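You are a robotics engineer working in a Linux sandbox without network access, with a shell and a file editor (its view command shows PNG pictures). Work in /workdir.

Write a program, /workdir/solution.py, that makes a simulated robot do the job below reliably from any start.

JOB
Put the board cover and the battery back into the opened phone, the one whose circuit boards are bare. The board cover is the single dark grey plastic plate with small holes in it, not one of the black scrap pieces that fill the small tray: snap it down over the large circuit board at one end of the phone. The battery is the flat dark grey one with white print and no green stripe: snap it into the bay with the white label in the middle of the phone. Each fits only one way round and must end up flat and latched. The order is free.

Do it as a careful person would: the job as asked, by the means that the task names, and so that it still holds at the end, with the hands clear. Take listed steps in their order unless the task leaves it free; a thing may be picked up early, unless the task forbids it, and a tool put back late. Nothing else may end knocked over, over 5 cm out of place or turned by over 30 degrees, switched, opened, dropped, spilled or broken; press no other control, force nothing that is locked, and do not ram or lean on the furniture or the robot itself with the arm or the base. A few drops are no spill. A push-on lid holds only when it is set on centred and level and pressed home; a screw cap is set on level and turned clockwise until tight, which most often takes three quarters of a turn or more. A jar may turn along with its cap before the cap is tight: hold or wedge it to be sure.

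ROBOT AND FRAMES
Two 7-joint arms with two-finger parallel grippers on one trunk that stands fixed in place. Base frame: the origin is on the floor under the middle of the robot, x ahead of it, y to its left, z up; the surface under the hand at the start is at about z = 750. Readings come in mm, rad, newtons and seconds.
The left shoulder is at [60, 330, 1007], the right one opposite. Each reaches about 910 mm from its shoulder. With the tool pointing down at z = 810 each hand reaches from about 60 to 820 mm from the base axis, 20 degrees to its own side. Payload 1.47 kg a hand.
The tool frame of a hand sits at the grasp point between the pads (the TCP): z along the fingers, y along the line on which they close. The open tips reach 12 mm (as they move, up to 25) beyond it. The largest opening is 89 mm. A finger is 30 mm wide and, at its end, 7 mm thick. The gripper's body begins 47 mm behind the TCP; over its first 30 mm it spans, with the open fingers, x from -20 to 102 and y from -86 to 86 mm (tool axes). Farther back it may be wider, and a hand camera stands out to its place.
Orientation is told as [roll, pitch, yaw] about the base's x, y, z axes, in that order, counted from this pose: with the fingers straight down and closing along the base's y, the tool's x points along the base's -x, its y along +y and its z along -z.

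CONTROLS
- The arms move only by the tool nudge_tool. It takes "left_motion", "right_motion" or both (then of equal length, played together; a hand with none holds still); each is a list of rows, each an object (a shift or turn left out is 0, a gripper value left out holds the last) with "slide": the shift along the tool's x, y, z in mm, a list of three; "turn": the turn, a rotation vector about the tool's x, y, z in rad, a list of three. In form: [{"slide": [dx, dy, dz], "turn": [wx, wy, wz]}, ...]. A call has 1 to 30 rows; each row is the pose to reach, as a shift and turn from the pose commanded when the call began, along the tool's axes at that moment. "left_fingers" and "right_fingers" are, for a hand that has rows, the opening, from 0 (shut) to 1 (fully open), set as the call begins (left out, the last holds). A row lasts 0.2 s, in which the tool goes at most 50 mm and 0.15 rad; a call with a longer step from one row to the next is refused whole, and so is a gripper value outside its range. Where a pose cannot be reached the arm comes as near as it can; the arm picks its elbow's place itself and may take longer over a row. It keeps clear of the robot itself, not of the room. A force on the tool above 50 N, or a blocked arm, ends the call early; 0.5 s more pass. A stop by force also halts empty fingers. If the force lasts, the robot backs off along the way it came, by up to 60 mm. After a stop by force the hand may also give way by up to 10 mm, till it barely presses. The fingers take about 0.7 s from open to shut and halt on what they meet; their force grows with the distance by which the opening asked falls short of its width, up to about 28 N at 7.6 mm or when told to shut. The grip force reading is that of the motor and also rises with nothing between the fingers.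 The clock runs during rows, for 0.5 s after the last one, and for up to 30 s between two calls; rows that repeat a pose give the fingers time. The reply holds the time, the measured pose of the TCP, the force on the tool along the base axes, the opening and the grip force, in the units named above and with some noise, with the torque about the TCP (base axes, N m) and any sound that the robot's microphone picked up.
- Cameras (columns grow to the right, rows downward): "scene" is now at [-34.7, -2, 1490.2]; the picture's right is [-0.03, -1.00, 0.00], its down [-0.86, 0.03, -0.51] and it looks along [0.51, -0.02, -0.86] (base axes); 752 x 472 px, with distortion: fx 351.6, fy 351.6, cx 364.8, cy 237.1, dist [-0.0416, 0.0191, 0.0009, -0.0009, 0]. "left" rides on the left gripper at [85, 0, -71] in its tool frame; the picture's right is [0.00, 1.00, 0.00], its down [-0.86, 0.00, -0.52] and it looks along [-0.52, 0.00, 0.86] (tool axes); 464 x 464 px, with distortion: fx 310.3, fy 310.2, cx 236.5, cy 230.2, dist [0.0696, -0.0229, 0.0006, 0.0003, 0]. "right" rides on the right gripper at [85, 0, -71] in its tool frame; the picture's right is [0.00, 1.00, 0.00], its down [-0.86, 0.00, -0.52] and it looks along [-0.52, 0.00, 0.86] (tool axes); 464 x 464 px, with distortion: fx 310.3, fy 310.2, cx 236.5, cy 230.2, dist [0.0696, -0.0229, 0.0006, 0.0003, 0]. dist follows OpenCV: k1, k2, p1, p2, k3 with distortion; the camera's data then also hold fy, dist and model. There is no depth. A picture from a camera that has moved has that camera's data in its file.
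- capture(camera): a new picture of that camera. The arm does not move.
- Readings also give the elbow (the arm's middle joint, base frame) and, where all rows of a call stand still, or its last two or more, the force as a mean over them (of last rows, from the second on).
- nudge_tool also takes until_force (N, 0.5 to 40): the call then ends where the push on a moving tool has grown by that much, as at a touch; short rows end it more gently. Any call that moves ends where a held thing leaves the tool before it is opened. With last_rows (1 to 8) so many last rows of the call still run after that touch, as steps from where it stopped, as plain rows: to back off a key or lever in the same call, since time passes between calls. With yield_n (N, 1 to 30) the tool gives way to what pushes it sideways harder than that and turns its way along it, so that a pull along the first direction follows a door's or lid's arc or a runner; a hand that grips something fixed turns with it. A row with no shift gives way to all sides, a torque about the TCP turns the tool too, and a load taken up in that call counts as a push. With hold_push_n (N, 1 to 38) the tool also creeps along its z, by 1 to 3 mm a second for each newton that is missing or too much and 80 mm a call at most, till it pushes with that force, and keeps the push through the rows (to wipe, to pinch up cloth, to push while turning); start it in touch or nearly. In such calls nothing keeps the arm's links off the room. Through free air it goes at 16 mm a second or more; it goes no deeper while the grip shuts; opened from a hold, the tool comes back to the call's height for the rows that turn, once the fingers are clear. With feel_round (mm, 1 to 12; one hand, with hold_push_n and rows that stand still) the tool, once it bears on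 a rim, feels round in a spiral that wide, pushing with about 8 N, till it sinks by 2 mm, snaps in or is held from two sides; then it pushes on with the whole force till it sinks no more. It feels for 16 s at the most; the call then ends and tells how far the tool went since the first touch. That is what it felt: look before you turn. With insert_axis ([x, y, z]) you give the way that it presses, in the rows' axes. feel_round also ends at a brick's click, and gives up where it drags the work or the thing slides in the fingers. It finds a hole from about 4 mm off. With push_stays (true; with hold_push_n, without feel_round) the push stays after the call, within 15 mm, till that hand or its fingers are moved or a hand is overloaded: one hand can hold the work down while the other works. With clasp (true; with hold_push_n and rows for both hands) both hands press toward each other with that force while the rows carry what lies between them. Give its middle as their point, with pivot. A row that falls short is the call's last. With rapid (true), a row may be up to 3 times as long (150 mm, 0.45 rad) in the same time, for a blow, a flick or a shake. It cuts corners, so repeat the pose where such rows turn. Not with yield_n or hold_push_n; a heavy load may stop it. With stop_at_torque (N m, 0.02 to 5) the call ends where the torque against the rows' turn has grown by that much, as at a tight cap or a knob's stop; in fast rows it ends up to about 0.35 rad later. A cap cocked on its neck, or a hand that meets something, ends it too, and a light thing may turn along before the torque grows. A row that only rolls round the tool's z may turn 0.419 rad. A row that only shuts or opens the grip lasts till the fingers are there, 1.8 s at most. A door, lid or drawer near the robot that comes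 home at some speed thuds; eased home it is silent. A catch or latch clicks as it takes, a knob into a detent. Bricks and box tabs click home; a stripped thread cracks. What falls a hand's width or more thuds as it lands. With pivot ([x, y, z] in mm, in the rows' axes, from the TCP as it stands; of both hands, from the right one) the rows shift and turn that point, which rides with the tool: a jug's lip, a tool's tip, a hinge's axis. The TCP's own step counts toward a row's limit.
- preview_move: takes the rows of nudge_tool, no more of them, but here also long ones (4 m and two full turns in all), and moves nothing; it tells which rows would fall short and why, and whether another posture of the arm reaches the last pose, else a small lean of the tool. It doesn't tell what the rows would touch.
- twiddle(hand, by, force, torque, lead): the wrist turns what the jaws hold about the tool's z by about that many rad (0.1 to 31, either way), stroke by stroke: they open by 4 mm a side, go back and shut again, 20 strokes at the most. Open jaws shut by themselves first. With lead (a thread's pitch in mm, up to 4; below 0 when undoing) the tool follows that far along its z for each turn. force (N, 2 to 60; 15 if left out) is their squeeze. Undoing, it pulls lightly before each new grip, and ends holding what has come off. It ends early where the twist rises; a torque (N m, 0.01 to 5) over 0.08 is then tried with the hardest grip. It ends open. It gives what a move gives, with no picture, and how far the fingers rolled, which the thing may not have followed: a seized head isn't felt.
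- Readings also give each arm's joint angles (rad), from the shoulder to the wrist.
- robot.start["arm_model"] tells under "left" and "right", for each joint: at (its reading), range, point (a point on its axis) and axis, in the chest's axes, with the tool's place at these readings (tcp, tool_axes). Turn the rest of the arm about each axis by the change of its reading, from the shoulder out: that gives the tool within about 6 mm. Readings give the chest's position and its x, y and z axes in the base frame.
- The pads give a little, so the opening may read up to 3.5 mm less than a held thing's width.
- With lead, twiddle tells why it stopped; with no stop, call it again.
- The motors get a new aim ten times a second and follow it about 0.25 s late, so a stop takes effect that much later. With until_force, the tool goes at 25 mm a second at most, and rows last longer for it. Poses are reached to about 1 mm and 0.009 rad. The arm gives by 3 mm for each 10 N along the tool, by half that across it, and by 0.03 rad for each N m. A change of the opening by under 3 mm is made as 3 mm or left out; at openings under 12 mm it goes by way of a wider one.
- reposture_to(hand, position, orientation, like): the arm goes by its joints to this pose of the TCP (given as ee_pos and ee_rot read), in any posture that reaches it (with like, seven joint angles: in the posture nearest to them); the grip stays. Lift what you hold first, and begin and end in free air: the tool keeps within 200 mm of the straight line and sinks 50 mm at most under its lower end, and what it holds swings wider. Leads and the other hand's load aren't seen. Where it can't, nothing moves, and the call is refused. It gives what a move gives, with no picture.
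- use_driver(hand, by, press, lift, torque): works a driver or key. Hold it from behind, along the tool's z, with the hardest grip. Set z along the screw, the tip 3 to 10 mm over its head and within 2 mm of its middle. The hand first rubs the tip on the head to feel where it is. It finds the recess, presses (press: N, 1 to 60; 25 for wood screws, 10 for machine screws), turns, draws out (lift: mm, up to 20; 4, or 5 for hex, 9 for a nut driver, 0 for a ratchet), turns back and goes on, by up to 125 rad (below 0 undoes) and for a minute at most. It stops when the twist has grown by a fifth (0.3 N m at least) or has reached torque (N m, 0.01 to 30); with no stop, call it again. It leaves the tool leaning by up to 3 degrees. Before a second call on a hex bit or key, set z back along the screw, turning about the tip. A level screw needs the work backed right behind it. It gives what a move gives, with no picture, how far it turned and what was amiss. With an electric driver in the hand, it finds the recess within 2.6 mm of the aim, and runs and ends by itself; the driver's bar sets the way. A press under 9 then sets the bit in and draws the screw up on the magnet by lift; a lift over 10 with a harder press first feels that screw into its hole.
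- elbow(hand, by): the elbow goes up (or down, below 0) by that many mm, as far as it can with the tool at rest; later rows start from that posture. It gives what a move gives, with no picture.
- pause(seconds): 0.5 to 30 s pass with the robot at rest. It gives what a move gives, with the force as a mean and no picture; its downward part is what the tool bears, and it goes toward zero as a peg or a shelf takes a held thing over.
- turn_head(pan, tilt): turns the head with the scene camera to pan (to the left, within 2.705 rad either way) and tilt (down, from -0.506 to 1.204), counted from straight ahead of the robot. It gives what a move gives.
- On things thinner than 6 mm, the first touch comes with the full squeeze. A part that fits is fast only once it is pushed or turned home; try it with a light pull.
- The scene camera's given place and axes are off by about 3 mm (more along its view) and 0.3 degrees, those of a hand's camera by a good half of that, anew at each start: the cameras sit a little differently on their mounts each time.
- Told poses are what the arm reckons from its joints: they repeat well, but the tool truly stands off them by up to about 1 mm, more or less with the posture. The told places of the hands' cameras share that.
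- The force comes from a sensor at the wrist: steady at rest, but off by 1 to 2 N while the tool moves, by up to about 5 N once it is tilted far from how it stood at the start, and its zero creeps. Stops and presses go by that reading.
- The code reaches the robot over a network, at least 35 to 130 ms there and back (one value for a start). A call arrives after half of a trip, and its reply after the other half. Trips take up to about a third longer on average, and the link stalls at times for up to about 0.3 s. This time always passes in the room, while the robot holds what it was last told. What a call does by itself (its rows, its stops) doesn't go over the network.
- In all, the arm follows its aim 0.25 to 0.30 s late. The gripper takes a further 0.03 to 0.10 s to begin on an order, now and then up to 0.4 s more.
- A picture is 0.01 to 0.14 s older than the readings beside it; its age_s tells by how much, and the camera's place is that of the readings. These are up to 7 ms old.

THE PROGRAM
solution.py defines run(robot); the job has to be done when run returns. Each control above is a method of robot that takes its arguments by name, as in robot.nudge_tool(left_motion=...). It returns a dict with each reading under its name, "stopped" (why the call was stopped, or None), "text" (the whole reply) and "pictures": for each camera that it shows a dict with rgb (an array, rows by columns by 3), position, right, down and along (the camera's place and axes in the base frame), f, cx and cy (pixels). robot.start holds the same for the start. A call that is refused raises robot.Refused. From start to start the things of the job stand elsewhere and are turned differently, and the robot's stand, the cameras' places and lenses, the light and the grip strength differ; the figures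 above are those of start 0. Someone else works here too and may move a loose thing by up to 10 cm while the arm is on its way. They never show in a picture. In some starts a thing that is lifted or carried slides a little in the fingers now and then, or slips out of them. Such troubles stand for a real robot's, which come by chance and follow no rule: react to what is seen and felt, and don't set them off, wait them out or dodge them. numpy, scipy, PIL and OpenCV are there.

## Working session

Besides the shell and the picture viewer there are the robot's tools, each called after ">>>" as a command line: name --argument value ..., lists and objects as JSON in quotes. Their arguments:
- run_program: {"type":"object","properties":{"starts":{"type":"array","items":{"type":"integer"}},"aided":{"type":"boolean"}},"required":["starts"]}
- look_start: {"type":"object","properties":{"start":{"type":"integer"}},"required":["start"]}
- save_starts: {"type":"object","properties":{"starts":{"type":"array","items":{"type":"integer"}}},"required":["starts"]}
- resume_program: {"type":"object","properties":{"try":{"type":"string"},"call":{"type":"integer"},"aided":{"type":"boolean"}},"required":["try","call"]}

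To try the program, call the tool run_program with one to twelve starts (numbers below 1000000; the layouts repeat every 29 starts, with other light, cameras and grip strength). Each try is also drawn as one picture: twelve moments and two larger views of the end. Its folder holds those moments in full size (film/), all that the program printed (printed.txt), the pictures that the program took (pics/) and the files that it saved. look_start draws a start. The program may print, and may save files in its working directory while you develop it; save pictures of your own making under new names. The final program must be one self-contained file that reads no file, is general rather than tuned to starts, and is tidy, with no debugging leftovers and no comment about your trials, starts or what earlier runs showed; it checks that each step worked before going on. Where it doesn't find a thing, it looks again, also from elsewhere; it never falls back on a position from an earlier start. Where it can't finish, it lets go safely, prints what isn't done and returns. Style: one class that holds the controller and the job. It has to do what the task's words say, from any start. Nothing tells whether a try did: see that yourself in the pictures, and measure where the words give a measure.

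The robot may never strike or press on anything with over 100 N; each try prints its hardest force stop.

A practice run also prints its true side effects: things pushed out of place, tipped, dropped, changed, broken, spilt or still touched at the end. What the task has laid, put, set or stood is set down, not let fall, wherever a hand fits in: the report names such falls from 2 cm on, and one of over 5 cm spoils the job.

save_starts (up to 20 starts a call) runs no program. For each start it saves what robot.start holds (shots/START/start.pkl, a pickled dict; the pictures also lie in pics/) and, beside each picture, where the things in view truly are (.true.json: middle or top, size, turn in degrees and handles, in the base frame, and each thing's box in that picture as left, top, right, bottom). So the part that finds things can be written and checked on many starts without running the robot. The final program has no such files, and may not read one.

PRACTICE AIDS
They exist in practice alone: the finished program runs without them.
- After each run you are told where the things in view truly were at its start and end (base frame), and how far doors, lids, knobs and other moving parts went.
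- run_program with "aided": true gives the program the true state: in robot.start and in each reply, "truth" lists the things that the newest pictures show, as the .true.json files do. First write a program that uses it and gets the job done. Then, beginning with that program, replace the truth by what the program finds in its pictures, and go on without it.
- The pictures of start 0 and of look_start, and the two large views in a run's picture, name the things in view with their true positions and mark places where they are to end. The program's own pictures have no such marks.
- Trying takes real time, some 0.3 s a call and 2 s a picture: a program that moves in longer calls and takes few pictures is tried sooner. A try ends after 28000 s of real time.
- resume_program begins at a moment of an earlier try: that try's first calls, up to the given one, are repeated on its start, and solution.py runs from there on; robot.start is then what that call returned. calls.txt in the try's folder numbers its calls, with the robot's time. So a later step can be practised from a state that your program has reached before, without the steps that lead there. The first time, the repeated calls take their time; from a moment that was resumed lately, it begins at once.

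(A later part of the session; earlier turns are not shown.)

```bash
cd /workdir && cat mk.sh && wc -l vis.py job.py && cat job.py
```

```text
#!/bin/sh
cd /workdir && cat vis.py job.py "$@" > solution.py && python -c "import solution"
  278 vis.py
  587 job.py
  865 total


TABLE = 750.0
WORK_AREA = frame((590, 0, TABLE)), (190, 280)          # middle and half sides of the area that is searched
SIDE = dict(left=1, right=-1)
SHOULDER = dict(left=(60, 330), right=(60, -330))
REACH = 700.0                                           # how far from its shoulder a hand works with ease
REST = [0.75, -0.9, -0.73, 2.46, -0.55, 1.46, -2.5]     # joints of a parked arm: elbow out, wrist unwound
DOWN = np.diag([-1.0, 1.0, -1.0, 1.0])                  # the tool's axes with the fingers straight down
AIM_STEP = np.array([1.03] * 3 + [0.0087] * 3)          # the arm's aim changes in such steps
OPEN = 89.0                                             # the widest opening
PLAY, CLOSE_PLAY = 5.0, 2.2                             # between an open finger and a part: on the table, on the phone
LOOK, CARRY, HOVER = 65.0, 18.0, 11.0                   # over the table: the empty tool; a held part's foot
LATCH = 1.4                                             # a part that is not yet latched rests this much higher
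BITE = 3.1                                              # the rounded fingertips must reach this far below a part's top
ROUNDS = 30                                             # attempts at one part


def tip_depth(opening):
    """How far the fingertips reach beyond the TCP."""
    return np.sqrt(52 ** 2 - ((opening - 19.5) / 2) ** 2) - 26.6


def level(pose, z=None):
    """The pose without its tilt, at height z if given."""
    return frame((*pose[:2, 3], pose[2, 3] if z is None else z), (0, 0, yaw_of(pose)))


def tilt_of(pose):
    return np.arccos(min(abs(pose[2, 2]), 1.0))


def box_of(thing, pose):
    x, y, z = thing["size"]
    return pose, np.array([-x / 2 - 1.5, -y / 2 - 1.5, 0.3]), np.array([x / 2 + 1.5, y / 2 + 1.5, z])


def heading(pose, hand):
    """The pose's yaw, counted so that it lies within the wrist's range."""
    return SIDE[hand] * ((SIDE[hand] * yaw_of(pose) + 0.4) % (2 * np.pi) - 0.4)


def stretch(pose, hand):
    """How far a place is from the hand's shoulder."""
    return norm(pose[:2, 3] - SHOULDER[hand])


def hold_of(grip):
    """A grip is the hand's heading against the part's, in quarter turns, and its shift along the part's sides."""
    return spin(grip[0] * np.pi / 2) @ frame((grip[1], 0, 0))


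def width_of(part, grip):
    return part["size"][1 - grip[0] % 2]


class PhoneRepair:
    """Works with one hand at a time. A step that fails raises RuntimeError, and the job looks and starts anew."""

    def __init__(self, robot):
        self.robot, self.state, self.hand = robot, robot.start, "right"
        self.bias = {hand: np.zeros(3) for hand in SIDE}    # how far off each hand's camera sees things, in tool axes
        self.floor = dict.fromkeys(SIDE, 0.0)           # how much too high each hand feels the table
        self.phone = PHONE
        self.places = {}                                # by name: where each thing was seen last
        self.free_places = []                           # where things lay at first, to put a part aside there
        self.failed_grips = []
        self.drawn = 0.0                                # how far the phone was drawn toward the robot
        self.part = self.held = self.width = None       # what is in the hand, its pose there and its width
        self.snapped = self.slid = False

    # Moving

    def reading(self, name, hand=None):
        return self.state[f"{hand or self.hand}_{name}"]

    def tool(self, hand=None):
        turn = Rotation.from_euler("xyz", self.reading("ee_rot", hand)).as_rotvec()
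        return frame(self.reading("ee_pos", hand), turn) @ DOWN

    def shift(self, slide=(0, 0, 0), turn=(0, 0, 0), opening=None, wait=1, **feel):
        """Moves the hand along the base axes; tells whether it met the force that it was to feel for."""
        stride, twist = (max(1, norm(slide) / 20), 0.02) if feel else (20, 0.1) if self.part else (40, 0.14)
        count = int(np.ceil(max(norm(slide) / stride, norm(turn) / twist, 1)))
        for steps in np.array_split(np.arange(count), np.ceil(count / 24)):
            back = self.tool()[:3, :3].T / count
            rows = [dict(slide=list(back @ slide * k), turn=list(back @ turn * k)) for k in range(1, len(steps) + 1)]
            order = {f"{self.hand}_motion": rows + rows[-1:] * wait}
            if opening is not None:
                order[f"{self.hand}_fingers"] = opening / OPEN
            self.state = self.robot.nudge_tool(**order, **feel)
            stopped = self.state["stopped"] or ""
            self.snapped |= "snap" in str(self.state.get("heard"))
            if self.part and ("left the tool" in stopped or self.reading("grip_width") < self.width - 6):
                raise RuntimeError(f"the {self.forget_part()} slipped out of the fingers")
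            if stopped and "until_force" not in feel:
                raise RuntimeError(stopped)
            if stopped:
                return True
        return False

    def gap(self, goal):
        tool = self.tool()
        return np.r_[goal[:3, 3] - tool[:3, 3], Rotation.from_matrix(goal[:3, :3] @ tool[:3, :3].T).as_rotvec()]

    def settle(self, goal):
        """Brings the tool as near to a pose close by as the steps of its aim allow."""
        for _ in range(4):
            steps = np.round(self.gap(goal) / AIM_STEP * np.where(abs(self.gap(goal)) < AIM_STEP, 0.8, 1))
            if not steps.any():
                break
            self.shift(*np.split(steps * AIM_STEP, 2))
        if (abs(self.gap(goal)) > 2.5 * AIM_STEP).any():
            raise RuntimeError("the hand fell short of its pose")

    def turns_to(self, goals, hand):
        """The turns by which a hand reaches the goals one after another; None if it cannot."""
        tool, rows, turns = self.tool(hand), [], []
        wound = SIDE[hand] * (self.reading("joint angles", hand)[6] + 2.65)
        start = yaw_of(tool) + 2 * np.pi * round((wound - yaw_of(tool)) / (2 * np.pi))
        place = tool[:3, 3]
        for goal in goals:
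            turn = heading(goal, hand) - start - sum(turns)
            if np.cos(turn) > 0.96:
                turn = np.arcsin(np.sin(turn))
            rows += [dict(slide=list(tool[:3, :3].T @ (place + (goal[:3, 3] - place) * k - tool[:3, 3])),
                          turn=[0, 0, -(sum(turns) + turn * k)]) for k in (1 / 3, 2 / 3, 1)]
            place, turns = goal[:3, 3], turns + [turn]
        if norm(turns, 1) < 4 * np.pi and "every row is in reach" in self.robot.preview_move(**{f"{hand}_motion": rows})["text"]:
            return turns
        return None

    def travel(self, goal, opening=None):
        """Rises first if the goal is higher, then goes straight there with the fingers down."""
        if goal[2, 3] > self.tool()[2, 3] + 3:
            self.shift((0, 0, min(goal[2, 3] - self.tool()[2, 3], 100)))
        if tilt_of(self.tool()) > 0.02:
            self.shift(turn=self.gap(level(self.tool()) @ DOWN)[3:])
        turns = self.turns_to([goal], self.hand)
        if turns is None:
            raise RuntimeError(f"the {self.hand} hand cannot reach {np.round(goal[:3, 3])}")
        self.shift(goal[:3, 3] - self.tool()[:3, 3], (0, 0, turns[0]), opening, wait=2)

    def rise(self, height=LOOK):
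        if self.tool()[2, 3] < TABLE + height - 3:
            self.shift((0, 0, TABLE + height - self.tool()[2, 3]))

    def park(self):
        """Takes the empty hand up and out to its own side, and the arm into its easy posture."""
        side = SIDE[self.hand]
        place = [350, 400 * side, TABLE + 250]
        self.rise(150)
        self.shift(place - self.tool()[:3, 3], opening=OPEN)
        self.state = self.robot.reposture_to(hand=self.hand, position=place, orientation=[0, 0, 0.3 * side], like=REST)

    def use(self, hand):
        if hand != self.hand:
            self.park()
            self.hand = hand

    def hands_for(self, pose):
        """Both hands; the one at work comes first unless the other is much nearer."""
        return sorted(SIDE, key=lambda hand: stretch(pose, hand) - 130 * (hand == self.hand))

    # Looking

    def picture(self, camera=None):
        camera = camera or self.hand
        picture = dict(self.robot.capture(camera=camera)["pictures"][camera])
        picture["position"] = np.array(picture["position"], float)
        if camera in SIDE:
            picture["position"] -= self.tool()[:3, :3] @ self.bias[camera]
        return picture

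    def occluders(self, thing):
        """Boxes round what may hide a thing: the fingers, the gripper and, over the phone, the parts."""
        half, tips = self.reading("grip_width") / 2, tip_depth(self.reading("grip_width"))
        shapes = [((-16, half - 0.5, -30), (16, half + 8, tips + 0.7)), ((-17, half, -30), (17, half + 14, tips - 7)),
                  ((-20, half - 3, -60), (20, 90, tips - 36))]
        boxes = [(self.tool() @ spin(side), np.array(low), np.array(high)) for low, high in shapes for side in (0, np.pi)]
        return boxes + [box_of(part, self.places[part["name"]]) for part in (COVER, BATTERY)
                        if thing is self.phone and part["name"] in self.places]

    def ground(self, points):
        """The height of the phone over the table under each of the points."""
        x, y, _ = apply(inv(self.places["phone"]), points).T
        return np.max([top * ((x0 < x) & (x < x1) & (y0 < y) & (y < y1)) for x0, x1, y0, y1, top in self.phone["blocks"]], 0)

    def lies_flat(self, thing, pose):
        """Whether the thing lies flat on the table in that pose."""
        return thing is self.phone or tilt_of(pose) < 0.03 and np.mean(self.ground(apply(pose, thing["edges"][:, :3])) > 0) < 0.1

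    def note(self, picture, thing, found):
        """Keeps the pose if the fit is genuine. What lies on the table also shows the camera's error along its view."""
        if not is_genuine(picture, thing, found):
            return False
        self.places[thing["name"]] = found["pose"]
        if self.lies_flat(thing, found["pose"]):
            error = np.array(picture["along"]) * (found["pose"][2, 3] - TABLE) / picture["along"][2]
            self.bias[self.hand] += self.tool()[:3, :3].T @ error
            self.places[thing["name"]] = level(frame(-error) @ found["pose"])
        return True

    def spot(self, picture, thing, middle, reach):
        """Fits of the thing, lying flat, to the likeliest places round the middle; the best first."""
        boxes = self.occluders(thing)
        guesses = candidates(picture, thing, level(middle, TABLE), reach, np.pi, 2.0, boxes, 3)
        return sorted((refine(picture, thing, guess, FLAT, boxes) for guess in guesses), key=score, reverse=True)

    def look_at(self, pose, sideways=0.0):
        """A picture from close above a place, by whichever hand gets there."""
        self.rise()
        for hand in self.hands_for(pose):
            for yaw in (yaw_of(self.tool(hand)), 0.3 * SIDE[hand]):
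                place = pose[:2, 3] + (SHOULDER[hand] - pose[:2, 3]) * max(1 - REACH / stretch(pose, hand), 0)
                goal = frame((*place, TABLE + LOOK), (0, 0, yaw + sideways * SIDE[hand])) @ DOWN
                if self.turns_to([goal], hand):
                    self.use(hand)
                    self.travel(goal, OPEN)
                    return self.picture()
        return None

    def confirm(self, thing, guess, sideways=0.0):
        """Looks closely round the guess and notes where the thing is, if it is there."""
        picture = self.look_at(guess, sideways)
        if picture is None:
            return False
        found = self.spot(picture, thing, guess, (70, 70))[0]
        plain = found["outline"] > 0.8 and found["proof"] > thing["doubt"] + 0.2 and self.lies_flat(thing, found["pose"])
        if thing is not self.phone and not plain:
            boxes = self.occluders(thing)
            guesses = candidates(picture, marks_of(thing), level(guess, TABLE + 5), (70, 70), np.pi, 1.2, boxes, 2)
            found = max([found] + [refine_leaning(picture, thing, guess, boxes) for guess in guesses],
                        key=lambda item: item["proof"] + 0.3 * item["outline"])
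        return self.note(picture, thing, found)

    def overviews(self):
        """Pictures of the work area from one place after another."""
        for x, y in ((520, 0), (480, 150), (480, -150), (620, 50)):
            goal = frame((x, y, TABLE + 270)) @ DOWN
            self.rise()
            hand = next((hand for hand in self.hands_for(goal) if self.turns_to([goal], hand)), None)
            if hand:
                self.use(hand)
                self.travel(goal, OPEN)
                yield self.picture()
        self.park()
        self.state = self.robot.turn_head(pan=0.0, tilt=0.9)
        yield self.picture("scene")

    def find(self, thing):
        """Looks where the thing was last, then over the whole work area, then round the phone from other sides."""
        last = self.places.pop(thing["name"], None)
        if last is not None and self.confirm(thing, last):
            return
        for picture in self.overviews():
            fits = [found for found in self.spot(picture, thing, *WORK_AREA)[:2] if score(found) > 0.95]
            if any(self.confirm(thing, found["pose"]) for found in fits):
                return
        for guess, sideways in product((last, self.places.get("phone")), (1.0, 2.0)):
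            if guess is not None and self.confirm(thing, guess, sideways):
                return
        raise RuntimeError(f"the {thing['name']} is nowhere to be seen")

    def offset_of(self, part):
        """The part's pose, counted from its seat."""
        return inv(self.places["phone"] @ frame(part["seat"])) @ self.places[part["name"]]

    def sight(self, part, guess):
        """Finds the part near the guess and the phone under it in one picture; tells which of them are there."""
        picture = self.picture()
        found = refine_leaning(picture, part, guess, self.occluders(part), 8)
        part_seen = is_genuine(picture, part, found)
        self.places[part["name"]] = found["pose"] if part_seen else guess
        found = refine(picture, self.phone, self.places["phone"], FLAT, self.occluders(self.phone))
        if not is_genuine(picture, self.phone, found):
            found = self.spot(picture, self.phone, self.places["phone"], (120, 120))[0]
        phone_seen = is_genuine(picture, self.phone, found)
        if phone_seen:
            self.places["phone"] = found["pose"]
        return part_seen, phone_seen

    # Taking and putting down

    def opening_for(self, part, grip):
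        return width_of(part, grip) + 2 * (PLAY if self.lies_flat(part, self.places[part["name"]]) else CLOSE_PLAY)

    def obstacle(self, part, grip):
        """How high over the part's foot the phone keeps the fingertips as they close."""
        width = width_of(part, grip)
        tips = [(x, side * (opening / 2 + out), tip_depth(width) - tip_depth(opening)) for x, side, opening, out
                in product(np.linspace(-16.5, 16.5, 13), (1, -1), (width, self.opening_for(part, grip)), (0, 3.6, 7.2))]
        tips = apply(self.places[part["name"]] @ hold_of(grip), np.array(tips))
        ground = self.ground(tips)
        return np.max(TABLE + ground - tips[:, 2], where=ground > 0, initial=-np.inf)

    def spare_depth(self, part, grip):
        """How much deeper than needed the fingertips get at the part's sides."""
        return min(part["size"][2] - BITE - self.obstacle(part, grip), 1.0)

    def plan(self, part):
        """The hand and grip that take the part deep enough and bring it to its seat with the least ado."""
        lying, seat = self.places[part["name"]], self.places["phone"] @ frame(part["seat"])
        options = []
        for grip in product(range(4), range(-30, 31, 5)):
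            spare, hold = self.spare_depth(part, grip), hold_of(grip) @ DOWN
            if spare < -2 or abs(grip[1]) > part["size"][grip[0] % 2] / 2 - 3:
                continue
            goals = [level(lying, TABLE + 22) @ hold]
            if grip[0] in part["grips"]:
                goals += [frame(goals[0][:3, 3]) @ spin(yaw_of(seat)) @ spin(yaw_of(hold)) @ DOWN,
                          level(seat, TABLE + 26) @ hold]
            for rank, hand in enumerate(self.hands_for(seat)):
                turned = [SIDE[hand] * heading(goal, hand) for goal in goals]
                cost = (-3 * spare + 8 * (spare < 0) + abs(grip[1]) / 12 + 3 * (grip[0] not in part["grips"][:2]) + rank
                        + 5 * (grip[0] not in part["grips"])
                        + np.ptp(turned) / 2 + 3 * max(-min(turned), max(turned) - 5.2, 0)
                        + max(stretch(goals[-1], hand) - REACH, 0) / 5
                        + sum(4 + 3 * (norm((hold_of(other) - hold)[:2, 3]) < 12)
                              for other in self.failed_grips if (grip[0] - other[0]) % 2 == 0))
                options.append((cost, hand, grip, goals))
        for _, hand, grip, goals in sorted(options, key=lambda option: option[0]):
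            if self.turns_to(goals, hand):
                return hand, grip
        raise RuntimeError(f"no hand can take the {part['name']} to its seat")

    def fingertips_over(self, thing, spot=(0, 0)):
        """Shuts the fingers and brings their tips just above a spot on the thing."""
        top = self.places[thing["name"]] @ frame((*spot, thing["size"][2] + tip_depth(0) + 6))
        self.shift(opening=0, wait=4)
        self.settle(frame(top[:3, 3], (0, 0, yaw_of(self.tool()))) @ DOWN)

    def drag(self, thing, way, spot=(0, 0)):
        """Slides a thing along under the fingertips."""
        self.fingertips_over(thing, spot)
        if not self.shift((0, 0, -12), until_force=3):
            raise RuntimeError(f"the fingertips do not meet the {thing['name']}")
        self.shift(way, hold_push_n=3)
        self.rise()

    def make_room(self, part):
        """Slides a part that has sunk into the bay to its middle, so that a finger fits in at either end.

        Tells whether there was any call for it.
        """
        offset = inv(self.places["phone"] @ frame(BATTERY["seat"])) @ self.places[part["name"]]
        if self.slid or not 2 < abs(offset[0, 3]) < 22 or self.lies_flat(part, self.places[part["name"]]):
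            return False
        self.slid, self.failed_grips = True, []
        self.drag(part, -offset[0, 3] * self.places["phone"][:3, 0])
        return True

    def draw_phone(self, by):
        """Slides the phone toward the robot (away from it, below 0), by the spot nearest its middle that is in reach."""
        self.find(self.phone)
        ends = [frame((-way, 0, 0)) @ self.places["phone"] for way in (0, by)]
        self.use(min(SIDE, key=lambda hand: stretch(ends[0], hand)))
        spot = min(product((0, -25, 25, -50, 50), (0, -18, 18)),
                   key=lambda spot: max(REACH, *(stretch(end @ frame((*spot, 0)), self.hand) for end in ends)))
        self.travel(frame((*(ends[0] @ frame((*spot, 0)))[:2, 3], TABLE + LOOK), (0, 0, yaw_of(self.tool()))) @ DOWN)
        self.drag(self.phone, np.array([-by, 0, 0]), spot)
        self.drawn += by

    def beyond_reach(self, part):
        """How much too far away the part's seat is for the best hand to serve both the part and its seat."""
        lying, seat = self.places[part["name"]], self.places["phone"] @ frame(part["seat"])
        return stretch(seat, min(SIDE, key=lambda hand: stretch(seat, hand) + 9 * max(stretch(lying, hand) - REACH - 15, 0))) - REACH

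    def pick(self, part, grip):
        """Takes the part by its edges, with the fingertips as low as the ground allows."""
        name, width, opening = part["name"], width_of(part, grip), self.opening_for(part, grip)
        flat, hold = self.lies_flat(part, self.places[name]), hold_of(grip) @ DOWN

        def tips_at(height):
            return self.places[name] @ frame((0, 0, height + tip_depth(opening))) @ hold

        def fit_again():
            picture, boxes = self.picture(), self.occluders(part)
            if flat:
                return picture, part, refine(picture, part, self.places[name], FLAT, boxes, 12)
            return picture, part, refine_leaning(picture, part, self.places[name], boxes, 8)

        self.travel(level(self.places[name], TABLE + LOOK) @ hold, opening)
        self.failed_grips.append(grip)
        if self.shift(self.gap(tips_at(13))[:3], until_force=6):
            raise RuntimeError(f"something is in the way over the {name}")
        self.settle(tips_at(13))
        if not self.note(*fit_again()):
            self.failed_grips.pop()
            raise RuntimeError(f"the {name} is no longer under the hand")
        tips = max(self.obstacle(part, grip) - 1.2, part["tips"]) + tip_depth(width) - tip_depth(opening)
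        self.settle(tips_at(max(tips, 0) + 4.5))
        if flat:
            self.shift((0, 0, -tips - 8), until_force=2.5)
            floor = -self.gap(tips_at(0))[2]
            if abs(floor) > 2.5:
                raise RuntimeError(f"the fingers do not meet the table beside the {name}")
            self.floor[self.hand] = floor
        self.settle(tips_at(tips + self.floor[self.hand]))
        self.snapped = False
        self.shift(opening=width - 9, wait=4)
        if not -2.5 < self.reading("grip_width") - width < 1:
            self.shift(opening=opening, wait=3)
            raise RuntimeError(f"the fingers did not get hold of the {name}")
        # The part now lies midway between the fingers, which shows the camera's error to the side.
        if flat and self.note(*fit_again()):
            self.bias[self.hand][1] += (inv(self.tool()) @ self.places[name])[1, 3]
        self.part, self.width, self.held = part, width, inv(self.tool()) @ self.places[name]
        self.held[1, 3] = 0.0
        self.failed_grips, self.slid = [], False
        self.shift((0, 0, TABLE + CARRY - self.places[name][2, 3]))

    def tool_for(self, pose):
        """The level tool's pose that brings the held part to a pose."""
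        return pose @ inv(DOWN @ level(DOWN @ self.held))

    def carry(self, pose):
        """Takes the held part to a pose, low over the table; it is turned first, so that it arrives square."""
        now = self.tool() @ self.held
        if np.cos(yaw_of(pose) - yaw_of(now)) < 0.98:
            self.travel(self.tool_for(frame((*now[:2, 3], TABLE + CARRY), (0, 0, yaw_of(pose)))))
        self.travel(self.tool_for(level(pose, TABLE + CARRY)))

    def forget_part(self):
        """Notes where the held part leaves the hand; tells its name."""
        name, self.part = self.part["name"], None
        self.places[name] = self.tool() @ self.held
        return name

    def release(self):
        self.forget_part()
        self.shift(opening=self.width + 2 * PLAY, wait=3)

    def set_down(self):
        self.shift((0, 0, TABLE - 6 - (self.tool() @ self.held)[2, 3]), until_force=3)
        self.release()

    def put_aside(self):
        """Lays the held part on the table, on the free place that is farthest from the other things."""
        others = [pose for name, pose in self.places.items() if name != self.part["name"]]
        place = max(self.free_places, key=lambda place: min(norm((place - pose)[:2, 3]) for pose in others))
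        now = self.tool() @ self.held
        for yaw in sorted((yaw_of(place), yaw_of(place) + np.pi), key=lambda yaw: -np.cos(yaw - yaw_of(now))):
            pose = frame((*place[:2, 3], TABLE + CARRY), (0, 0, yaw))
            if self.turns_to([self.tool_for(pose)], self.hand):
                self.carry(pose)
                break
        self.set_down()

    # Setting in

    def line_up(self, part):
        """Brings the held part over its seat, correcting by eye for slips and for a phone that has moved."""
        height = CARRY
        for attempt in range(8):
            aim = level(self.places["phone"], TABLE) @ frame((part["seat"][0] + part["lead"], 0, height))
            if height == CARRY:
                self.carry(aim)
            self.settle(self.tool_for(aim))
            part_seen, phone_seen = self.sight(part, self.tool() @ self.held)
            self.held = inv(self.tool()) @ self.places[part["name"]]
            if not phone_seen:
                self.set_down()
                raise RuntimeError("the phone is no longer under the hand")
            if not part_seen or tilt_of(self.places[part["name"]]) > 0.045:
                raise RuntimeError(f"the {part['name']} has shifted in the fingers")
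            offset = self.offset_of(part)
            miss, askew = norm(offset[:2, 3] - (part["lead"], 0)), abs(yaw_of(offset))
            if height == HOVER and miss < 0.6 + 0.1 * attempt and askew < 0.012:
                return
            height = HOVER if miss < 12 and askew < 0.2 else CARRY
        raise RuntimeError(f"the {part['name']} could not be lined up")

    def in_guide(self, part):
        """Whether the part lies square in its seat, latched or on its latches."""
        offset = self.offset_of(part)
        return (abs(offset[:3, 3]) < (1.5, 1.2, LATCH + 1)).all() and abs(yaw_of(offset)) < 0.03

    def set_in(self, part):
        """Lowers the held part till it rests in its guide, and lets go."""
        for _ in range(3):
            self.line_up(part)
            self.shift((0, 0, part["seat"][2] - HOVER - 4), until_force=5)
            if all(self.sight(part, self.tool() @ self.held)) and self.in_guide(part):
                self.release()
                return
            self.shift((0, 0, CARRY - part["seat"][2] - LATCH))
        raise RuntimeError(f"the {part['name']} did not go into its guide")

    def inspect(self, part):
        """Makes sure by eye that the part lies in its guide."""
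        opening = None if self.reading("grip_width") > 40 else OPEN
        self.shift((0, 0, TABLE + LOOK - 15 - self.tool()[2, 3]), opening=opening, wait=4)
        if not (all(self.sight(part, self.places[part["name"]])) and self.in_guide(part)):
            raise RuntimeError(f"the {part['name']} is not in its guide")

    def press(self, part, force):
        """Presses on the middle of the part with the shut fingertips."""
        self.fingertips_over(part)
        self.shift((0, 0, -12 - 0.35 * force), until_force=force)
        self.shift((0, 0, 12))

    def lies_home(self, part):
        """Whether the part lies flat and lower than it does on its latches."""
        offset = self.offset_of(part)
        return offset[2, 3] + 35 * tilt_of(offset) < 0.65 * LATCH

    def latch(self, part):
        """Presses harder each time until the part has snapped in and is seen to lie flat in its seat."""
        for force in (16, 22, 28):
            self.inspect(part)
            if self.snapped and self.lies_home(part):
                return
            self.press(part, force)
        self.inspect(part)
        if not (self.lies_home(part) or self.snapped and self.offset_of(part)[2, 3] < LATCH / 2):
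            raise RuntimeError(f"the {part['name']} does not latch")

    # The job

    def attempt(self, part):
        """One go at the part from wherever it is now; tells whether it is latched."""
        if self.part:
            self.put_aside()
        for thing in (self.phone, part):
            first = thing["name"] not in self.places
            self.find(thing)
            if first and self.lies_flat(thing, self.places[thing["name"]]):
                self.free_places.append(self.places[thing["name"]])
        if self.beyond_reach(part) > 12 and self.drawn < 120:
            self.draw_phone(1.3 * self.beyond_reach(part))
            return False
        if not self.in_guide(part):
            hand, grip = self.plan(part)
            if (self.failed_grips or self.spare_depth(part, grip) < 0) and self.make_room(part):
                return False
            if hand != self.hand:
                self.use(hand)
                self.find(self.phone)
            self.pick(part, grip)
            if grip[0] not in part["grips"]:
                return False
            self.set_in(part)
        self.latch(part)
        return True

    def install(self, part):
        """Keeps at the part until it is latched, or until one setback other than a slip keeps coming back."""
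        self.failed_grips, setbacks = [], []
        for _ in range(ROUNDS):
            try:
                if self.attempt(part):
                    return True
            except (RuntimeError, self.robot.Refused) as trouble:
                print(f"Setback: {trouble}")
                setbacks.append(str(trouble))
                if setbacks[-6:].count(setbacks[-1]) == 6 and "slipped" not in setbacks[-1]:
                    break
        return False

    def regardless(self, step, *arguments):
        """Runs a step whose failure must not hold up what follows."""
        try:
            step(*arguments)
        except (RuntimeError, self.robot.Refused) as trouble:
            print(f"Setback: {trouble}")

    def run(self):
        self.regardless(self.park)
        self.hand = "left"
        for part in (COVER, BATTERY):
            if self.install(part):
                print(f"The {part['name']} is latched in the phone.")
                del self.places[part["name"]]
                if part is COVER:
                    self.phone = with_cover(PHONE, COVER)
            else:
                print(f"Not done: the {part['name']} is not latched in the phone.")
                if self.part:
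                    self.regardless(self.set_down)
        if self.drawn > 35:
            self.regardless(self.draw_phone, 20 - self.drawn)
        self.regardless(self.park)


def run(robot):
    PhoneRepair(robot).run()
```

```bash
cd /workdir && cat vis.py
```

```text
"""Snaps the board cover and the battery back into the opened phone.

Lengths are in mm, poses are 4 x 4 matrices in the base frame. A thing's own frame lies in the middle of
its foot; in the assembled phone all three frames point the same way, x toward the small circuit board.
"""
from itertools import product

import cv2
import numpy as np
from numpy.linalg import inv, norm
from scipy.ndimage import gaussian_filter1d, map_coordinates
from scipy.spatial.transform import Rotation


def frame(xyz=(0, 0, 0), turn=(0, 0, 0)):
    """Pose from a place and a rotation vector."""
    pose = np.eye(4)
    pose[:3, :3] = Rotation.from_rotvec(turn).as_matrix()
    pose[:3, 3] = xyz
    return pose


def spin(yaw):
    return frame(turn=(0, 0, yaw))


def apply(pose, points):
    return points @ pose[:3, :3].T + pose[:3, 3]


def yaw_of(pose):
    return np.arctan2(-pose[0, 1], pose[1, 1])


# What the things look like. An edge is a row: x, y, z, normal x, normal y, foot z, kind. The normal points
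# to the brighter side. An outline that faces the camera shows at its foot, or is unusable if that is NaN.
# Relief is matt on glossy, so its brighter side changes with the light.
OUTLINE, PRINT, RELIEF = range(3)
FLAT = (5, 5, 3, 0.004, 0.004, 0.1)                     # slack of a fit, along and about x, y and z
LOOSE = (5, 5, 5, 0.1, 0.1, 0.1)


def line(start, end, z, kind=PRINT, foot=None):
    """Straight edge, brighter to its right."""
    span = np.subtract(end, start)
    count = round(norm(span) / 1.5)
    normal = span[::-1] * [1, -1] / (norm(span) + 1e-9)
    rows = [[*(start + span * (k + 0.5) / count), z, *normal, z if foot is None else foot, kind] for k in range(count)]
    return np.reshape(rows, (-1, 7))


def patch(x0, x1, y0, y1, z, radius=0.0, kind=PRINT, foot=None):
    """Edges of a rounded rectangle: a dark body if they are its outline, else a bright mark."""
    corners = np.array([(x1, y1), (x0, y1), (x0, y0), (x1, y0)]) - radius * np.array([(1, 1), (-1, 1), (-1, -1), (1, -1)])
    count = int(np.ceil(radius * 1.2))
    rows = []
    for side, outward in enumerate(np.array([(0, 1), (-1, 0), (0, -1), (1, 0)])):
        for angle in (side + (np.arange(count) + 0.5) / max(count, 1)) * np.pi / 2:
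            normal = np.array([np.cos(angle), np.sin(angle)])
            rows.append([*(corners[side] + radius * normal), z, *normal, z if foot is None else foot, kind])
        rows += list(line(corners[side] + radius * outward, corners[(side + 1) % 4] + radius * outward, z, kind, foot))
    return np.array(rows) * (1 if kind == OUTLINE else [1, 1, 1, -1, -1, 1, 1])


def disc(x, y, radius, z, kind=PRINT):
    return patch(x - radius, x + radius, y - radius, y + radius, z, radius, kind)


def hole(x, y, radius, z):
    return disc(x, y, radius, z) * [1, 1, 1, -1, -1, 1, 1]


def cover_edges():
    """Round corners at -x and two notches at +x; only the ribs reach down to the foot."""
    rounded = patch(-23.8, 99, -35, 35, 3.5, 7.15, OUTLINE, 1.15)
    square = patch(-99, 23.8, -35, 35, 3.5, 0, OUTLINE, 1.15)
    rows = np.vstack([rounded[rounded[:, 0] < 0], square[square[:, 0] > 0]])
    x, y = rows[:, 0], rows[:, 1]
    rows[(abs(y) > 34.9) & (x > -12), 5] = 0.0
    rows[(x < -23.7) & (abs(y) < 19), 5] = 0.5
    rows[(x > 23.7) & ((abs(y - 12) < 4.3) | (abs(y + 11.6) < 5.2)), 0] = 22.1
    return np.vstack([rows, disc(-9.8, 0, 3.7, 3.85, RELIEF), disc(0.2, 0, 3.7, 3.85, RELIEF),
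                      hole(-9.8, 0, 1.6, 3.85), hole(0.2, 0, 1.6, 3.85), hole(-4.8, 0, 10.7, 3.5), disc(-4.8, 0, 9.9, 3.5),
                      *(hole(x, y, 1.4, 3.5) for x, half in ((-17.2, 28), (-0.1, 31), (19.8, 31)) for y in (half, -half)),
                      hole(19.8, 0, 1.4, 3.5),
                      patch(4.35, 9.65, 1.3, 13.8, 3.35, 2.6, RELIEF), patch(4.75, 10.05, -23.7, -12.2, 3.35, 2.6, RELIEF),
                      patch(3.3, 13.9, 19.15, 21.8, 3.5, 0, RELIEF), disc(12.2, 15.9, 1.45, 3.35, RELIEF)])


def with_cover(phone, cover):
    """The phone as it looks once the cover hides its large circuit board."""
    own, added = phone["edges"], cover["edges"].copy()
    added = added[added[:, 0] < 22]
    added[:, :3] += cover["seat"]
    added[:, 5] = np.where(added[:, 6] == OUTLINE, np.nan, added[:, 2])
    return dict(phone, edges=np.vstack([own[own[:, 0] > -23], added]), doubt=cover["doubt"],
                blocks=phone["blocks"] + [(-71, -23, -35, 35, 8.6)])


def marks_of(thing):
    """The thing without its outline, which misleads against a dark ground."""
    return dict(thing, edges=thing["edges"][thing["edges"][:, 6] != OUTLINE])


PHONE = dict(name="phone", size=(142, 72, 5.05), doubt=0.32, blocks=[
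    (-71, 71, -36, 36, 3.2), (-71, 71, 32, 36, 5.05), (-71, 71, -36, -32, 5.05), (50.6, 71, -36, 36, 5.05),
    (-71, -22.6, -36, 36, 5.05), (-62, -23, -30, 30, 6.2), (-56, -27, -38, -36, 5.05)], edges=np.vstack([
    patch(-71, 71, -36, 36, 5.05, 10, OUTLINE, np.nan), patch(-3.2, 31, -16.2, 16, 3.2),
    patch(55.5, 61.25, -3.25, 7.9, 5), patch(62.1, 64.8, -14.95, -13.65, 5), patch(62.05, 64.85, -18.05, -16.65, 5),
    disc(66, 22, 1.7, 5), disc(66, -22, 1.7, 5), disc(55.1, 30.8, 1.7, 5), disc(55, -30.85, 1.65, 5),
    line((51.6, 16), (51.6, 26), 5.05), patch(-45, -33, 28.3, 30.3, 5), disc(-27, 0, 2.1, 5),
    disc(-27, 30.85, 2, 5), patch(-49, -38.8, 1.9, 11.8, 6.1), line((-51.45, -28), (-51.45, -6), 6.1),
    line((-50.45, 20), (-50.45, 13), 6.1)]))
COVER = dict(name="board cover", size=(47.6, 70, 3.5), seat=(-46.75, 0, 5.05), grips=(1, 3, 0, 2), tips=-0.9, lead=0.0,
             doubt=0.18, edges=cover_edges())
BATTERY = dict(name="battery", size=(72.8, 63.8, 4.85), seat=(14, 0, 3.2), grips=(0, 2), tips=1.0, lead=0.5,
               doubt=0.3, edges=np.vstack([
    patch(-36.35, 36.35, -31.85, 31.85, 5.1, 0, OUTLINE, 0), patch(-34.5, -31, 17, 28.95, 5.2),
    patch(17.1, 26.45, 15.05, 24.4, 5.15, 2), patch(-28.85, -10, 21.2, 25.9, 5.15), line((32.35, -8), (32.35, 14), 5.15),
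    line((-29, -17), (-29, 1), 5.15), line((-11, -17), (-29, -17), 5.15), line((15, -13.9), (-9, -13.9), 5.15),
    line((-12, 0.95), (7.5, 0.95), 5.15), line((34, -27.5), (-34, -27.5), 5.1, RELIEF)]))


def project(picture, points):
    axes = np.array([picture["right"], picture["down"], picture["along"]])
    x, y, depth = np.moveaxis((points - picture["position"]) @ axes.T, -1, 0)
    depth = np.maximum(depth, 0.5 * np.hypot(x, y) + 1e-6)
    x, y = x / depth, y / depth
    k1, k2, p1, p2, k3 = picture["dist"]
    r2 = x * x + y * y
    gain = 1 + r2 * (k1 + r2 * (k2 + r2 * k3))
    u = x * gain + 2 * p1 * x * y + p2 * (r2 + 2 * x * x)
    v = y * gain + p1 * (r2 + 2 * y * y) + 2 * p2 * x * y
    return np.stack([picture["f"] * u + picture["cx"], picture["fy"] * v + picture["cy"]], -1)


def light(picture):
    return ((picture["rgb"] / 255.0) ** 2.2 @ [0.3, 0.59, 0.11]).astype(np.float32)


def in_sight(picture, points, boxes):
    """Which points are in the picture and behind none of the boxes (pose, low corner, high corner)."""
    pixels = project(picture, points)
    height, width = picture["rgb"].shape[:2]
    seen = ((pixels > 3) & (pixels < [width - 4, height - 4])).all(-1)
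    for pose, low, high in boxes:
        eye = apply(inv(pose), np.array(picture["position"]))
        ray = apply(inv(pose), points) - eye + 1e-9
        a, b = (low - eye) / ray, (high - eye) / ray
        enter, leave = np.minimum(a, b).max(-1), np.maximum(a, b).min(-1)
        seen &= (enter > leave) | (enter > 1) | (leave < 0)
    return seen


def edge_points(edges, eye):
    """Where the edges show from the eye, in the thing's frame, and which of them are usable from there."""
    facing = ((eye[:2] - edges[:, :2]) * edges[:, 3:5]).sum(1) > 0
    heights = np.where(facing, edges[:, 5], edges[:, 2])
    return np.c_[edges[:, :2], np.nan_to_num(heights, nan=2.0)], ~np.isnan(heights)


def candidates(picture, thing, guess, reach, turn, cell, boxes, count):
    """Poses within reach and turn of the guess where the picture's slopes, seen from above, match the edges."""
    edges, top = thing["edges"], thing["size"][2]
    radius = np.hypot(*thing["size"][:2]) / 2
    half = int((radius + 6) / cell)
    xs, ys = (cell * np.arange(-int(r / cell) - half, int(r / cell) + half + 1) for r in reach)
    grid = np.stack(np.meshgrid(xs, ys, top, indexing="ij"), -1)[:, :, 0]
    pixels = project(picture, apply(guess, grid)).astype(np.float32)
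    above = np.log(cv2.remap(cv2.GaussianBlur(light(picture), (0, 0), 0.6), pixels, None, cv2.INTER_LINEAR) + 0.01)
    dx, dy = np.gradient(cv2.GaussianBlur(above, (0, 0), 0.8))
    seen = cv2.erode(in_sight(picture, apply(guess, grid), boxes).astype(np.uint8), np.ones((3, 3)))
    strength, angle = seen * np.hypot(dx, dy) / (np.hypot(dx, dy) + 0.08), np.arctan2(dy, dx)
    slopes = np.stack([strength * wave(k * angle) for k in (1, 2) for wave in (np.cos, np.sin)], -1).astype(np.float32)
    eye = apply(inv(guess), np.array(picture["position"]))
    found = []
    for yaw in np.linspace(-turn, turn, 2 * int(np.ceil(turn * radius / (2 * cell))) + 1):
        points = apply(spin(yaw), edge_points(edges, apply(spin(-yaw), eye))[0])
        points = eye + (points - eye) * (top - eye[2]) / (points[:, 2:] - eye[2])
        cells = np.clip(np.round(points[:, :2] / cell).astype(int) + half, 0, 2 * half)
        heading = np.arctan2(edges[:, 4], edges[:, 3]) + yaw
        stencil = np.zeros((2 * half + 1, 2 * half + 1, 4), np.float32)
        np.add.at(stencil, tuple(cells.T), np.stack([((edges[:, 6] == RELIEF) == (k == 2)) * wave(k * heading)
                                                     for k in (1, 2) for wave in (np.cos, np.sin)], -1))
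        _, best, _, (column, row) = cv2.minMaxLoc(cv2.matchTemplate(slopes, stencil, cv2.TM_CCORR))
        found.append((best, yaw, grid[row + half, column + half, :2]))
    kept = []
    for _, yaw, place in sorted(found, key=lambda item: -item[0]):
        if all(norm(place - other) > 15 or np.cos(yaw - heading) < 0.9 for heading, other in kept):
            kept.append((yaw, place))
    return [guess @ frame((*place, 0), (0, 0, yaw)) for yaw, place in kept[:count]]


def edge_offsets(image, pixels, normals, either_way, span):
    """How far along each normal the strongest step in brightness lies, and whether there is one.

    Also gives a vote from -1 to 1 on whether the picture gets brighter along the normal at the pixel itself.
    """
    steps = np.arange(-span - 2, span + 2.01, 0.25)
    places = pixels[:, None] + steps[:, None] * normals[:, None]
    along = normals[:, None, ::-1] * [1, -1]
    profile = np.mean([map_coordinates(image, np.moveaxis(places + k * along, -1, 0)[::-1], order=1, mode="nearest")
                       for k in (-1, 0, 1)], axis=0)
    rise = gaussian_filter1d(profile, 2.4, order=1) * 4
    slope = rise[:, len(steps) // 2] / (profile[:, len(steps) // 2] + 0.004)
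    rise[either_way] = abs(rise[either_way])
    before, here, after = rise[:, 7:-9], rise[:, 8:-8], rise[:, 9:-7]
    contrast = np.where((here >= before) & (here > after), here / (profile[:, 8:-8] + 0.004), 0)
    best = np.arange(len(pixels)), contrast.argmax(1)
    bend = np.minimum(before[best] - 2 * here[best] + after[best], -1e-12)
    sharp = contrast[best] > 0.04
    offsets = steps[8:-8][best[1]] + 0.125 * (before[best] - after[best]) / bend
    return np.where(sharp, offsets, 0), sharp, slope / (abs(slope) + 0.03)


def fit(picture, thing, guess, slack, boxes, spans):
    """Lays the thing's edges on those of the picture; slack is how far its pose may be from the guess.

    Gives the pose, the shares of outline and marks that match, and as proof their mean vote less what chance may give.
    """
    edges, image, change = thing["edges"], light(picture), np.zeros(6)
    stiffness = np.diag(1 / np.square(slack))

    def moved(by):
        return guess @ frame(by[:3], by[3:])

    for span in spans:
        points, usable = edge_points(edges, apply(inv(moved(change)), np.array(picture["position"])))
        pixels = project(picture, apply(moved(change), points))
        tangents = project(picture, apply(moved(change), points + edges[:, [4, 3, 2]] * [-0.1, 0.1, 0])) - pixels
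        normals = tangents[:, ::-1] * [-1, 1] / norm(tangents, axis=1, keepdims=True)
        seen = usable & in_sight(picture, apply(moved(change), points), boxes)
        offsets, sharp, votes = edge_offsets(image, pixels, normals, edges[:, 6] == RELIEF, span)
        slopes = np.stack([((project(picture, apply(moved(change + 1e-4 * axis), points)) - pixels) * normals).sum(1)
                           for axis in np.eye(6)], 1) / 1e-4
        step = np.zeros(6)
        for scale in np.geomspace(span / 1.5, span / 5, 8):
            weights = (seen & sharp) / (1 + ((offsets - slopes @ step) / scale) ** 2) ** 2 / (2 * scale) ** 2
            step = np.linalg.solve(slopes.T @ (slopes * weights[:, None]) + stiffness,
                                   slopes.T @ (weights * offsets) - stiffness @ change)
        change = change + step
    good, mark = seen & sharp & (abs(offsets - slopes @ step) < 0.6), edges[:, 6] != OUTLINE
    votes = votes[seen & (edges[:, 6] == PRINT)]
    return dict(pose=moved(change), outline=(good & ~mark).sum() / max((seen & ~mark).sum(), 1),
                marks=(good & mark).sum() / max((seen & mark).sum(), 1),
                proof=votes.mean() - 3 / np.sqrt(votes.size) if votes.size else -3.0, dbg=(pixels, seen, good, offsets - slopes @ step))


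def refine(picture, thing, guess, slack, boxes, reach=5):
    """The better of a narrow and a wide fit from the best match close to the guess."""
    guess = candidates(picture, thing, guess, (reach, reach), 0.07, 0.6, boxes, 1)[0]
    return max((fit(picture, thing, guess, slack, boxes, (*wide, 3, 2, 1.25, 1.25)) for wide in ((), (6, 4))), key=score)


def refine_leaning(picture, part, guess, boxes, reach=5):
    """The fit of a part that may lie tilted and against any ground."""
    best = refine(picture, marks_of(part), guess, LOOSE, boxes, reach)
    if best["marks"] < 0.93:
        leans = [best["pose"] @ frame(turn=(x, y, 0)) for x, y in product((-0.12, 0, 0.12), repeat=2)]
        fits = [best] + [refine(picture, marks_of(part), lean, LOOSE, boxes) for lean in leans]
        best = max(fits, key=lambda found: found["marks"] + found["proof"])
    return fit(picture, part, best["pose"], (1e-3,) * 3 + (1e-5,) * 3, boxes, (1.25,))


def score(found):
    return found["marks"] + found["outline"]


def shows_green(picture, thing, pose):
    x, y, z = thing["size"]
    face = np.array([(u * x, v * y, z) for u, v in product(np.linspace(-0.45, 0.45, 30), repeat=2)])
    pixels = project(picture, apply(pose, face)).astype(np.float32)[None]
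    red, green, blue = cv2.remap(picture["rgb"], pixels, None, cv2.INTER_LINEAR)[0].T.astype(float)
    return np.mean(green > 1.3 * np.maximum(red, blue) + 10) > 0.02


def is_genuine(picture, thing, found):
    return found["proof"] > thing["doubt"] and not (thing is BATTERY and shows_green(picture, thing, found["pose"]))
```

```bash
cd /workdir && ls runs | tail -8; cat far.py; cat log.py; cat digest.sh; cat drop.py
```

```text
024_start24
024_start25
024_start26
024_start27
024_start28
025_start10
025_start21
025_start26


# ---- practice only: push the phone far out first ----
def run(robot):
    s = PhoneRepair(robot)
    s.park(); s.hand = 'left'
    s.find(s.phone)
    if s.places['phone'][0, 3] < 680:
        s.draw_phone(s.places['phone'][0, 3] - 750)
    s.find(s.phone); print('The phone is at', s.places['phone'][:3, 3], yaw_of(s.places['phone']))
    s.park()
    t = PhoneRepair(robot); t.state = s.state
    t.run()


# ---- development logging ----
import builtins as _b
def print(*a):
    with open('log.txt', 'a') as f: _b.print(*a, file=f)
    if str(a[0]).startswith(('Not done', 'The ')): _b.print(*a)
np.set_printoptions(suppress=True, legacy='1.25')
def _show(p):
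    return f"{np.round(p[:3,3],2).tolist()} {np.round(Rotation.from_matrix(p[:3,:3]).as_euler('xyz',degrees=True),2).tolist()}"
_genuine = is_genuine
def is_genuine(picture, thing, r):
    ok = _genuine(picture, thing, r)
    print(f"      fit {thing['name'][-7:]} {_show(r['pose'])} proof {r['proof']:.2f} o {r['outline']:.2f} m {r['marks']:.2f} {bool(ok)}")
    return ok
def _wrap(name, after=None):
    f = getattr(PhoneRepair, name)
    def g(self, *a, **k):
        if after is None:
            print(f"[{self.state['clock']:.0f}] {name}", *[x['name'] if isinstance(x, dict) and 'name' in x else x for x in a if isinstance(x, (dict, int, float, str, tuple)) and not (isinstance(x, dict) and 'rgb' in x)])
        r = f(self, *a, **k)
        if after: after(self, r, *a, **k)
        return r
    setattr(PhoneRepair, name, g)
for _n in ('find', 'confirm', 'pick', 'set_in', 'line_up', 'release', 'put_aside', 'latch', 'press', 'park', 'inspect', 'make_room', 'draw_phone'): _wrap(_n)
_wrap('shift', lambda s, r, *a, **k: print('    mv', s.hand[0], s.reading('ee_pos'), s.reading('ee_rot'), 'Fz', s.reading('force')[2], 'w', s.reading('grip_width'), (s.state['stopped'] or '')[:70] if not r else f"touch {k.get('until_force')}", s.state.get('heard') or ''))
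_wrap('plan', lambda s, r, part: print('  plan', r, 'tips', r and round(s.obstacle(part, r[1]), 1), 'offset', _show(s.offset_of(part)), 'cam', np.round(s.bias[s.hand], 2), 'floor', round(s.floor[s.hand], 2), 'phone', _show(s.places['phone'])))
_wrap('sight', lambda s, r, part, g: print('  sight', part['name'][-7:], [bool(x) for x in r], 'offset', _show(s.offset_of(part)), 'held', _show(DOWN @ inv(s.tool()) @ s.places[part['name']]) if s.part else ''))
_wrap('picture', lambda s, r, *a: print('    picture', *a, np.round(r['position'], 1).tolist()))
#!/bin/sh
# digest.sh run-prefix
for d in runs/$1*; do echo == $d; grep -E "plan|Setback|DROP|^The|Not done" $d/log.txt | grep -v "test drop" | sed -e 's/cam .* phone/ph/' -e 's/, 750.0\] \[0.0, 0.0,//' -e "s/[][(),']//g" | cut -c1-150 | head -${2:-60}; done


# ---- practice only: drop the parts over the phone ----
DROPS = {'board cover': 6, 'battery': 0}
_line_up = PhoneRepair.line_up
def _dropping(self, part):
    if not hasattr(self, 'rng'):
        self.rng, self.drops = np.random.default_rng(int(abs(self.robot.start['left_ee_pos'][0] * 10)) + 2), {}
    if self.drops.get(part['name'], 0) < DROPS[part['name']]:
        self.drops[part['name']] = self.drops.get(part['name'], 0) + 1
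        for _ in range(40):
            x, y = self.rng.uniform(-70, 50), self.rng.normal(0, 14)
            aim = level(self.places['phone'], TABLE) @ frame((x, y, CARRY), (0, 0, self.rng.normal(0, 0.05)))
            if stretch(aim, self.hand) < 700 and aim[0, 3] > 490 and self.turns_to([self.tool_for(aim)], self.hand): break
        self.carry(aim)
        print('  DROP', part['name'], np.round([x, y]))
        self.release()
        raise RuntimeError('test drop')
    return _line_up(self, part)
PhoneRepair.line_up = _dropping
_install = PhoneRepair.install
PhoneRepair.install = lambda s, part: _install(s, part) if DROPS[part['name']] >= 0 else True
DROPS['battery'] = -1
```

```bash
cd /workdir && for d in runs/025*; do echo $d; ls $d; done; ./digest.sh 025 60
```

```text
runs/025_start10
calls.txt
film
film.png
log.txt
pics
printed.txt
solution.py
runs/025_start21
calls.txt
film
film.png
log.txt
pics
printed.txt
solution.py
runs/025_start26
calls.txt
film
film.png
log.txt
pics
printed.txt
solution.py
== runs/025_start10
The phone is at 697.26527806  -8.11280676 750.         3.0210626072089255
  plan right 1 0 tips -inf offset 154.33 -93.9 -5.05 0.0 0.0 -83.58 ph 634.34 -6.64 173.55
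The board cover is latched in the phone.
  plan right 0 0 tips -inf offset 73.63 105.9 -3.2 0.0 0.0 -83.65 ph 636.98 -4.19 173.65
The battery is latched in the phone.
== runs/025_start21
The phone is at 745.17517829  11.02192255 750.         -2.9683816531721208
  plan left 1 -10 tips -inf offset 157.58 -74.55 -5.05 0.0 0.0 -100.31 ph 663.02 45.03 -169.68
The board cover is latched in the phone.
  plan left 0 0 tips -inf offset 129.87 121.94 -3.2 0.0 0.0 -99.64 ph 662.26 43.55 -170.27
Setback: the battery slipped out of the fingers
  plan left 0 0 tips -0.5 offset 66.71 58.98 -0.65 -5.45 0.09 -2.64 ph 662.07 44.16 -170.59
The battery is latched in the phone.
== runs/025_start26
The phone is at 739.26852432  19.79658825 750.         -0.21472627965951563
  plan left 1 0 tips -inf offset -167.4 35.75 -5.05 0.0 0.0 102.24 ph 739.76 20.27 -12.26
The board cover is latched in the phone.
  plan left 2 0 tips -inf offset -122.03 -143.34 -3.2 0.0 0.0 101.58 ph 673.04 19.51 -11.53
Setback: the battery slipped out of the fingers
  plan left 2 0 tips -inf offset -122.1 -143.34 -3.2 0.0 0.0 101.97 ph 674.9 21.18 -11.44
Setback: the battery slipped out of the fingers
Setback: stopped in row 1 left hand: the held thing left the tool; the commanded pose is now the measured one
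  plan left 2 0 tips -inf offset -121.52 -143.01 -3.2 0.0 0.0 101.5 ph 673.08 19.96 -11.53
The battery is latched in the phone.
```

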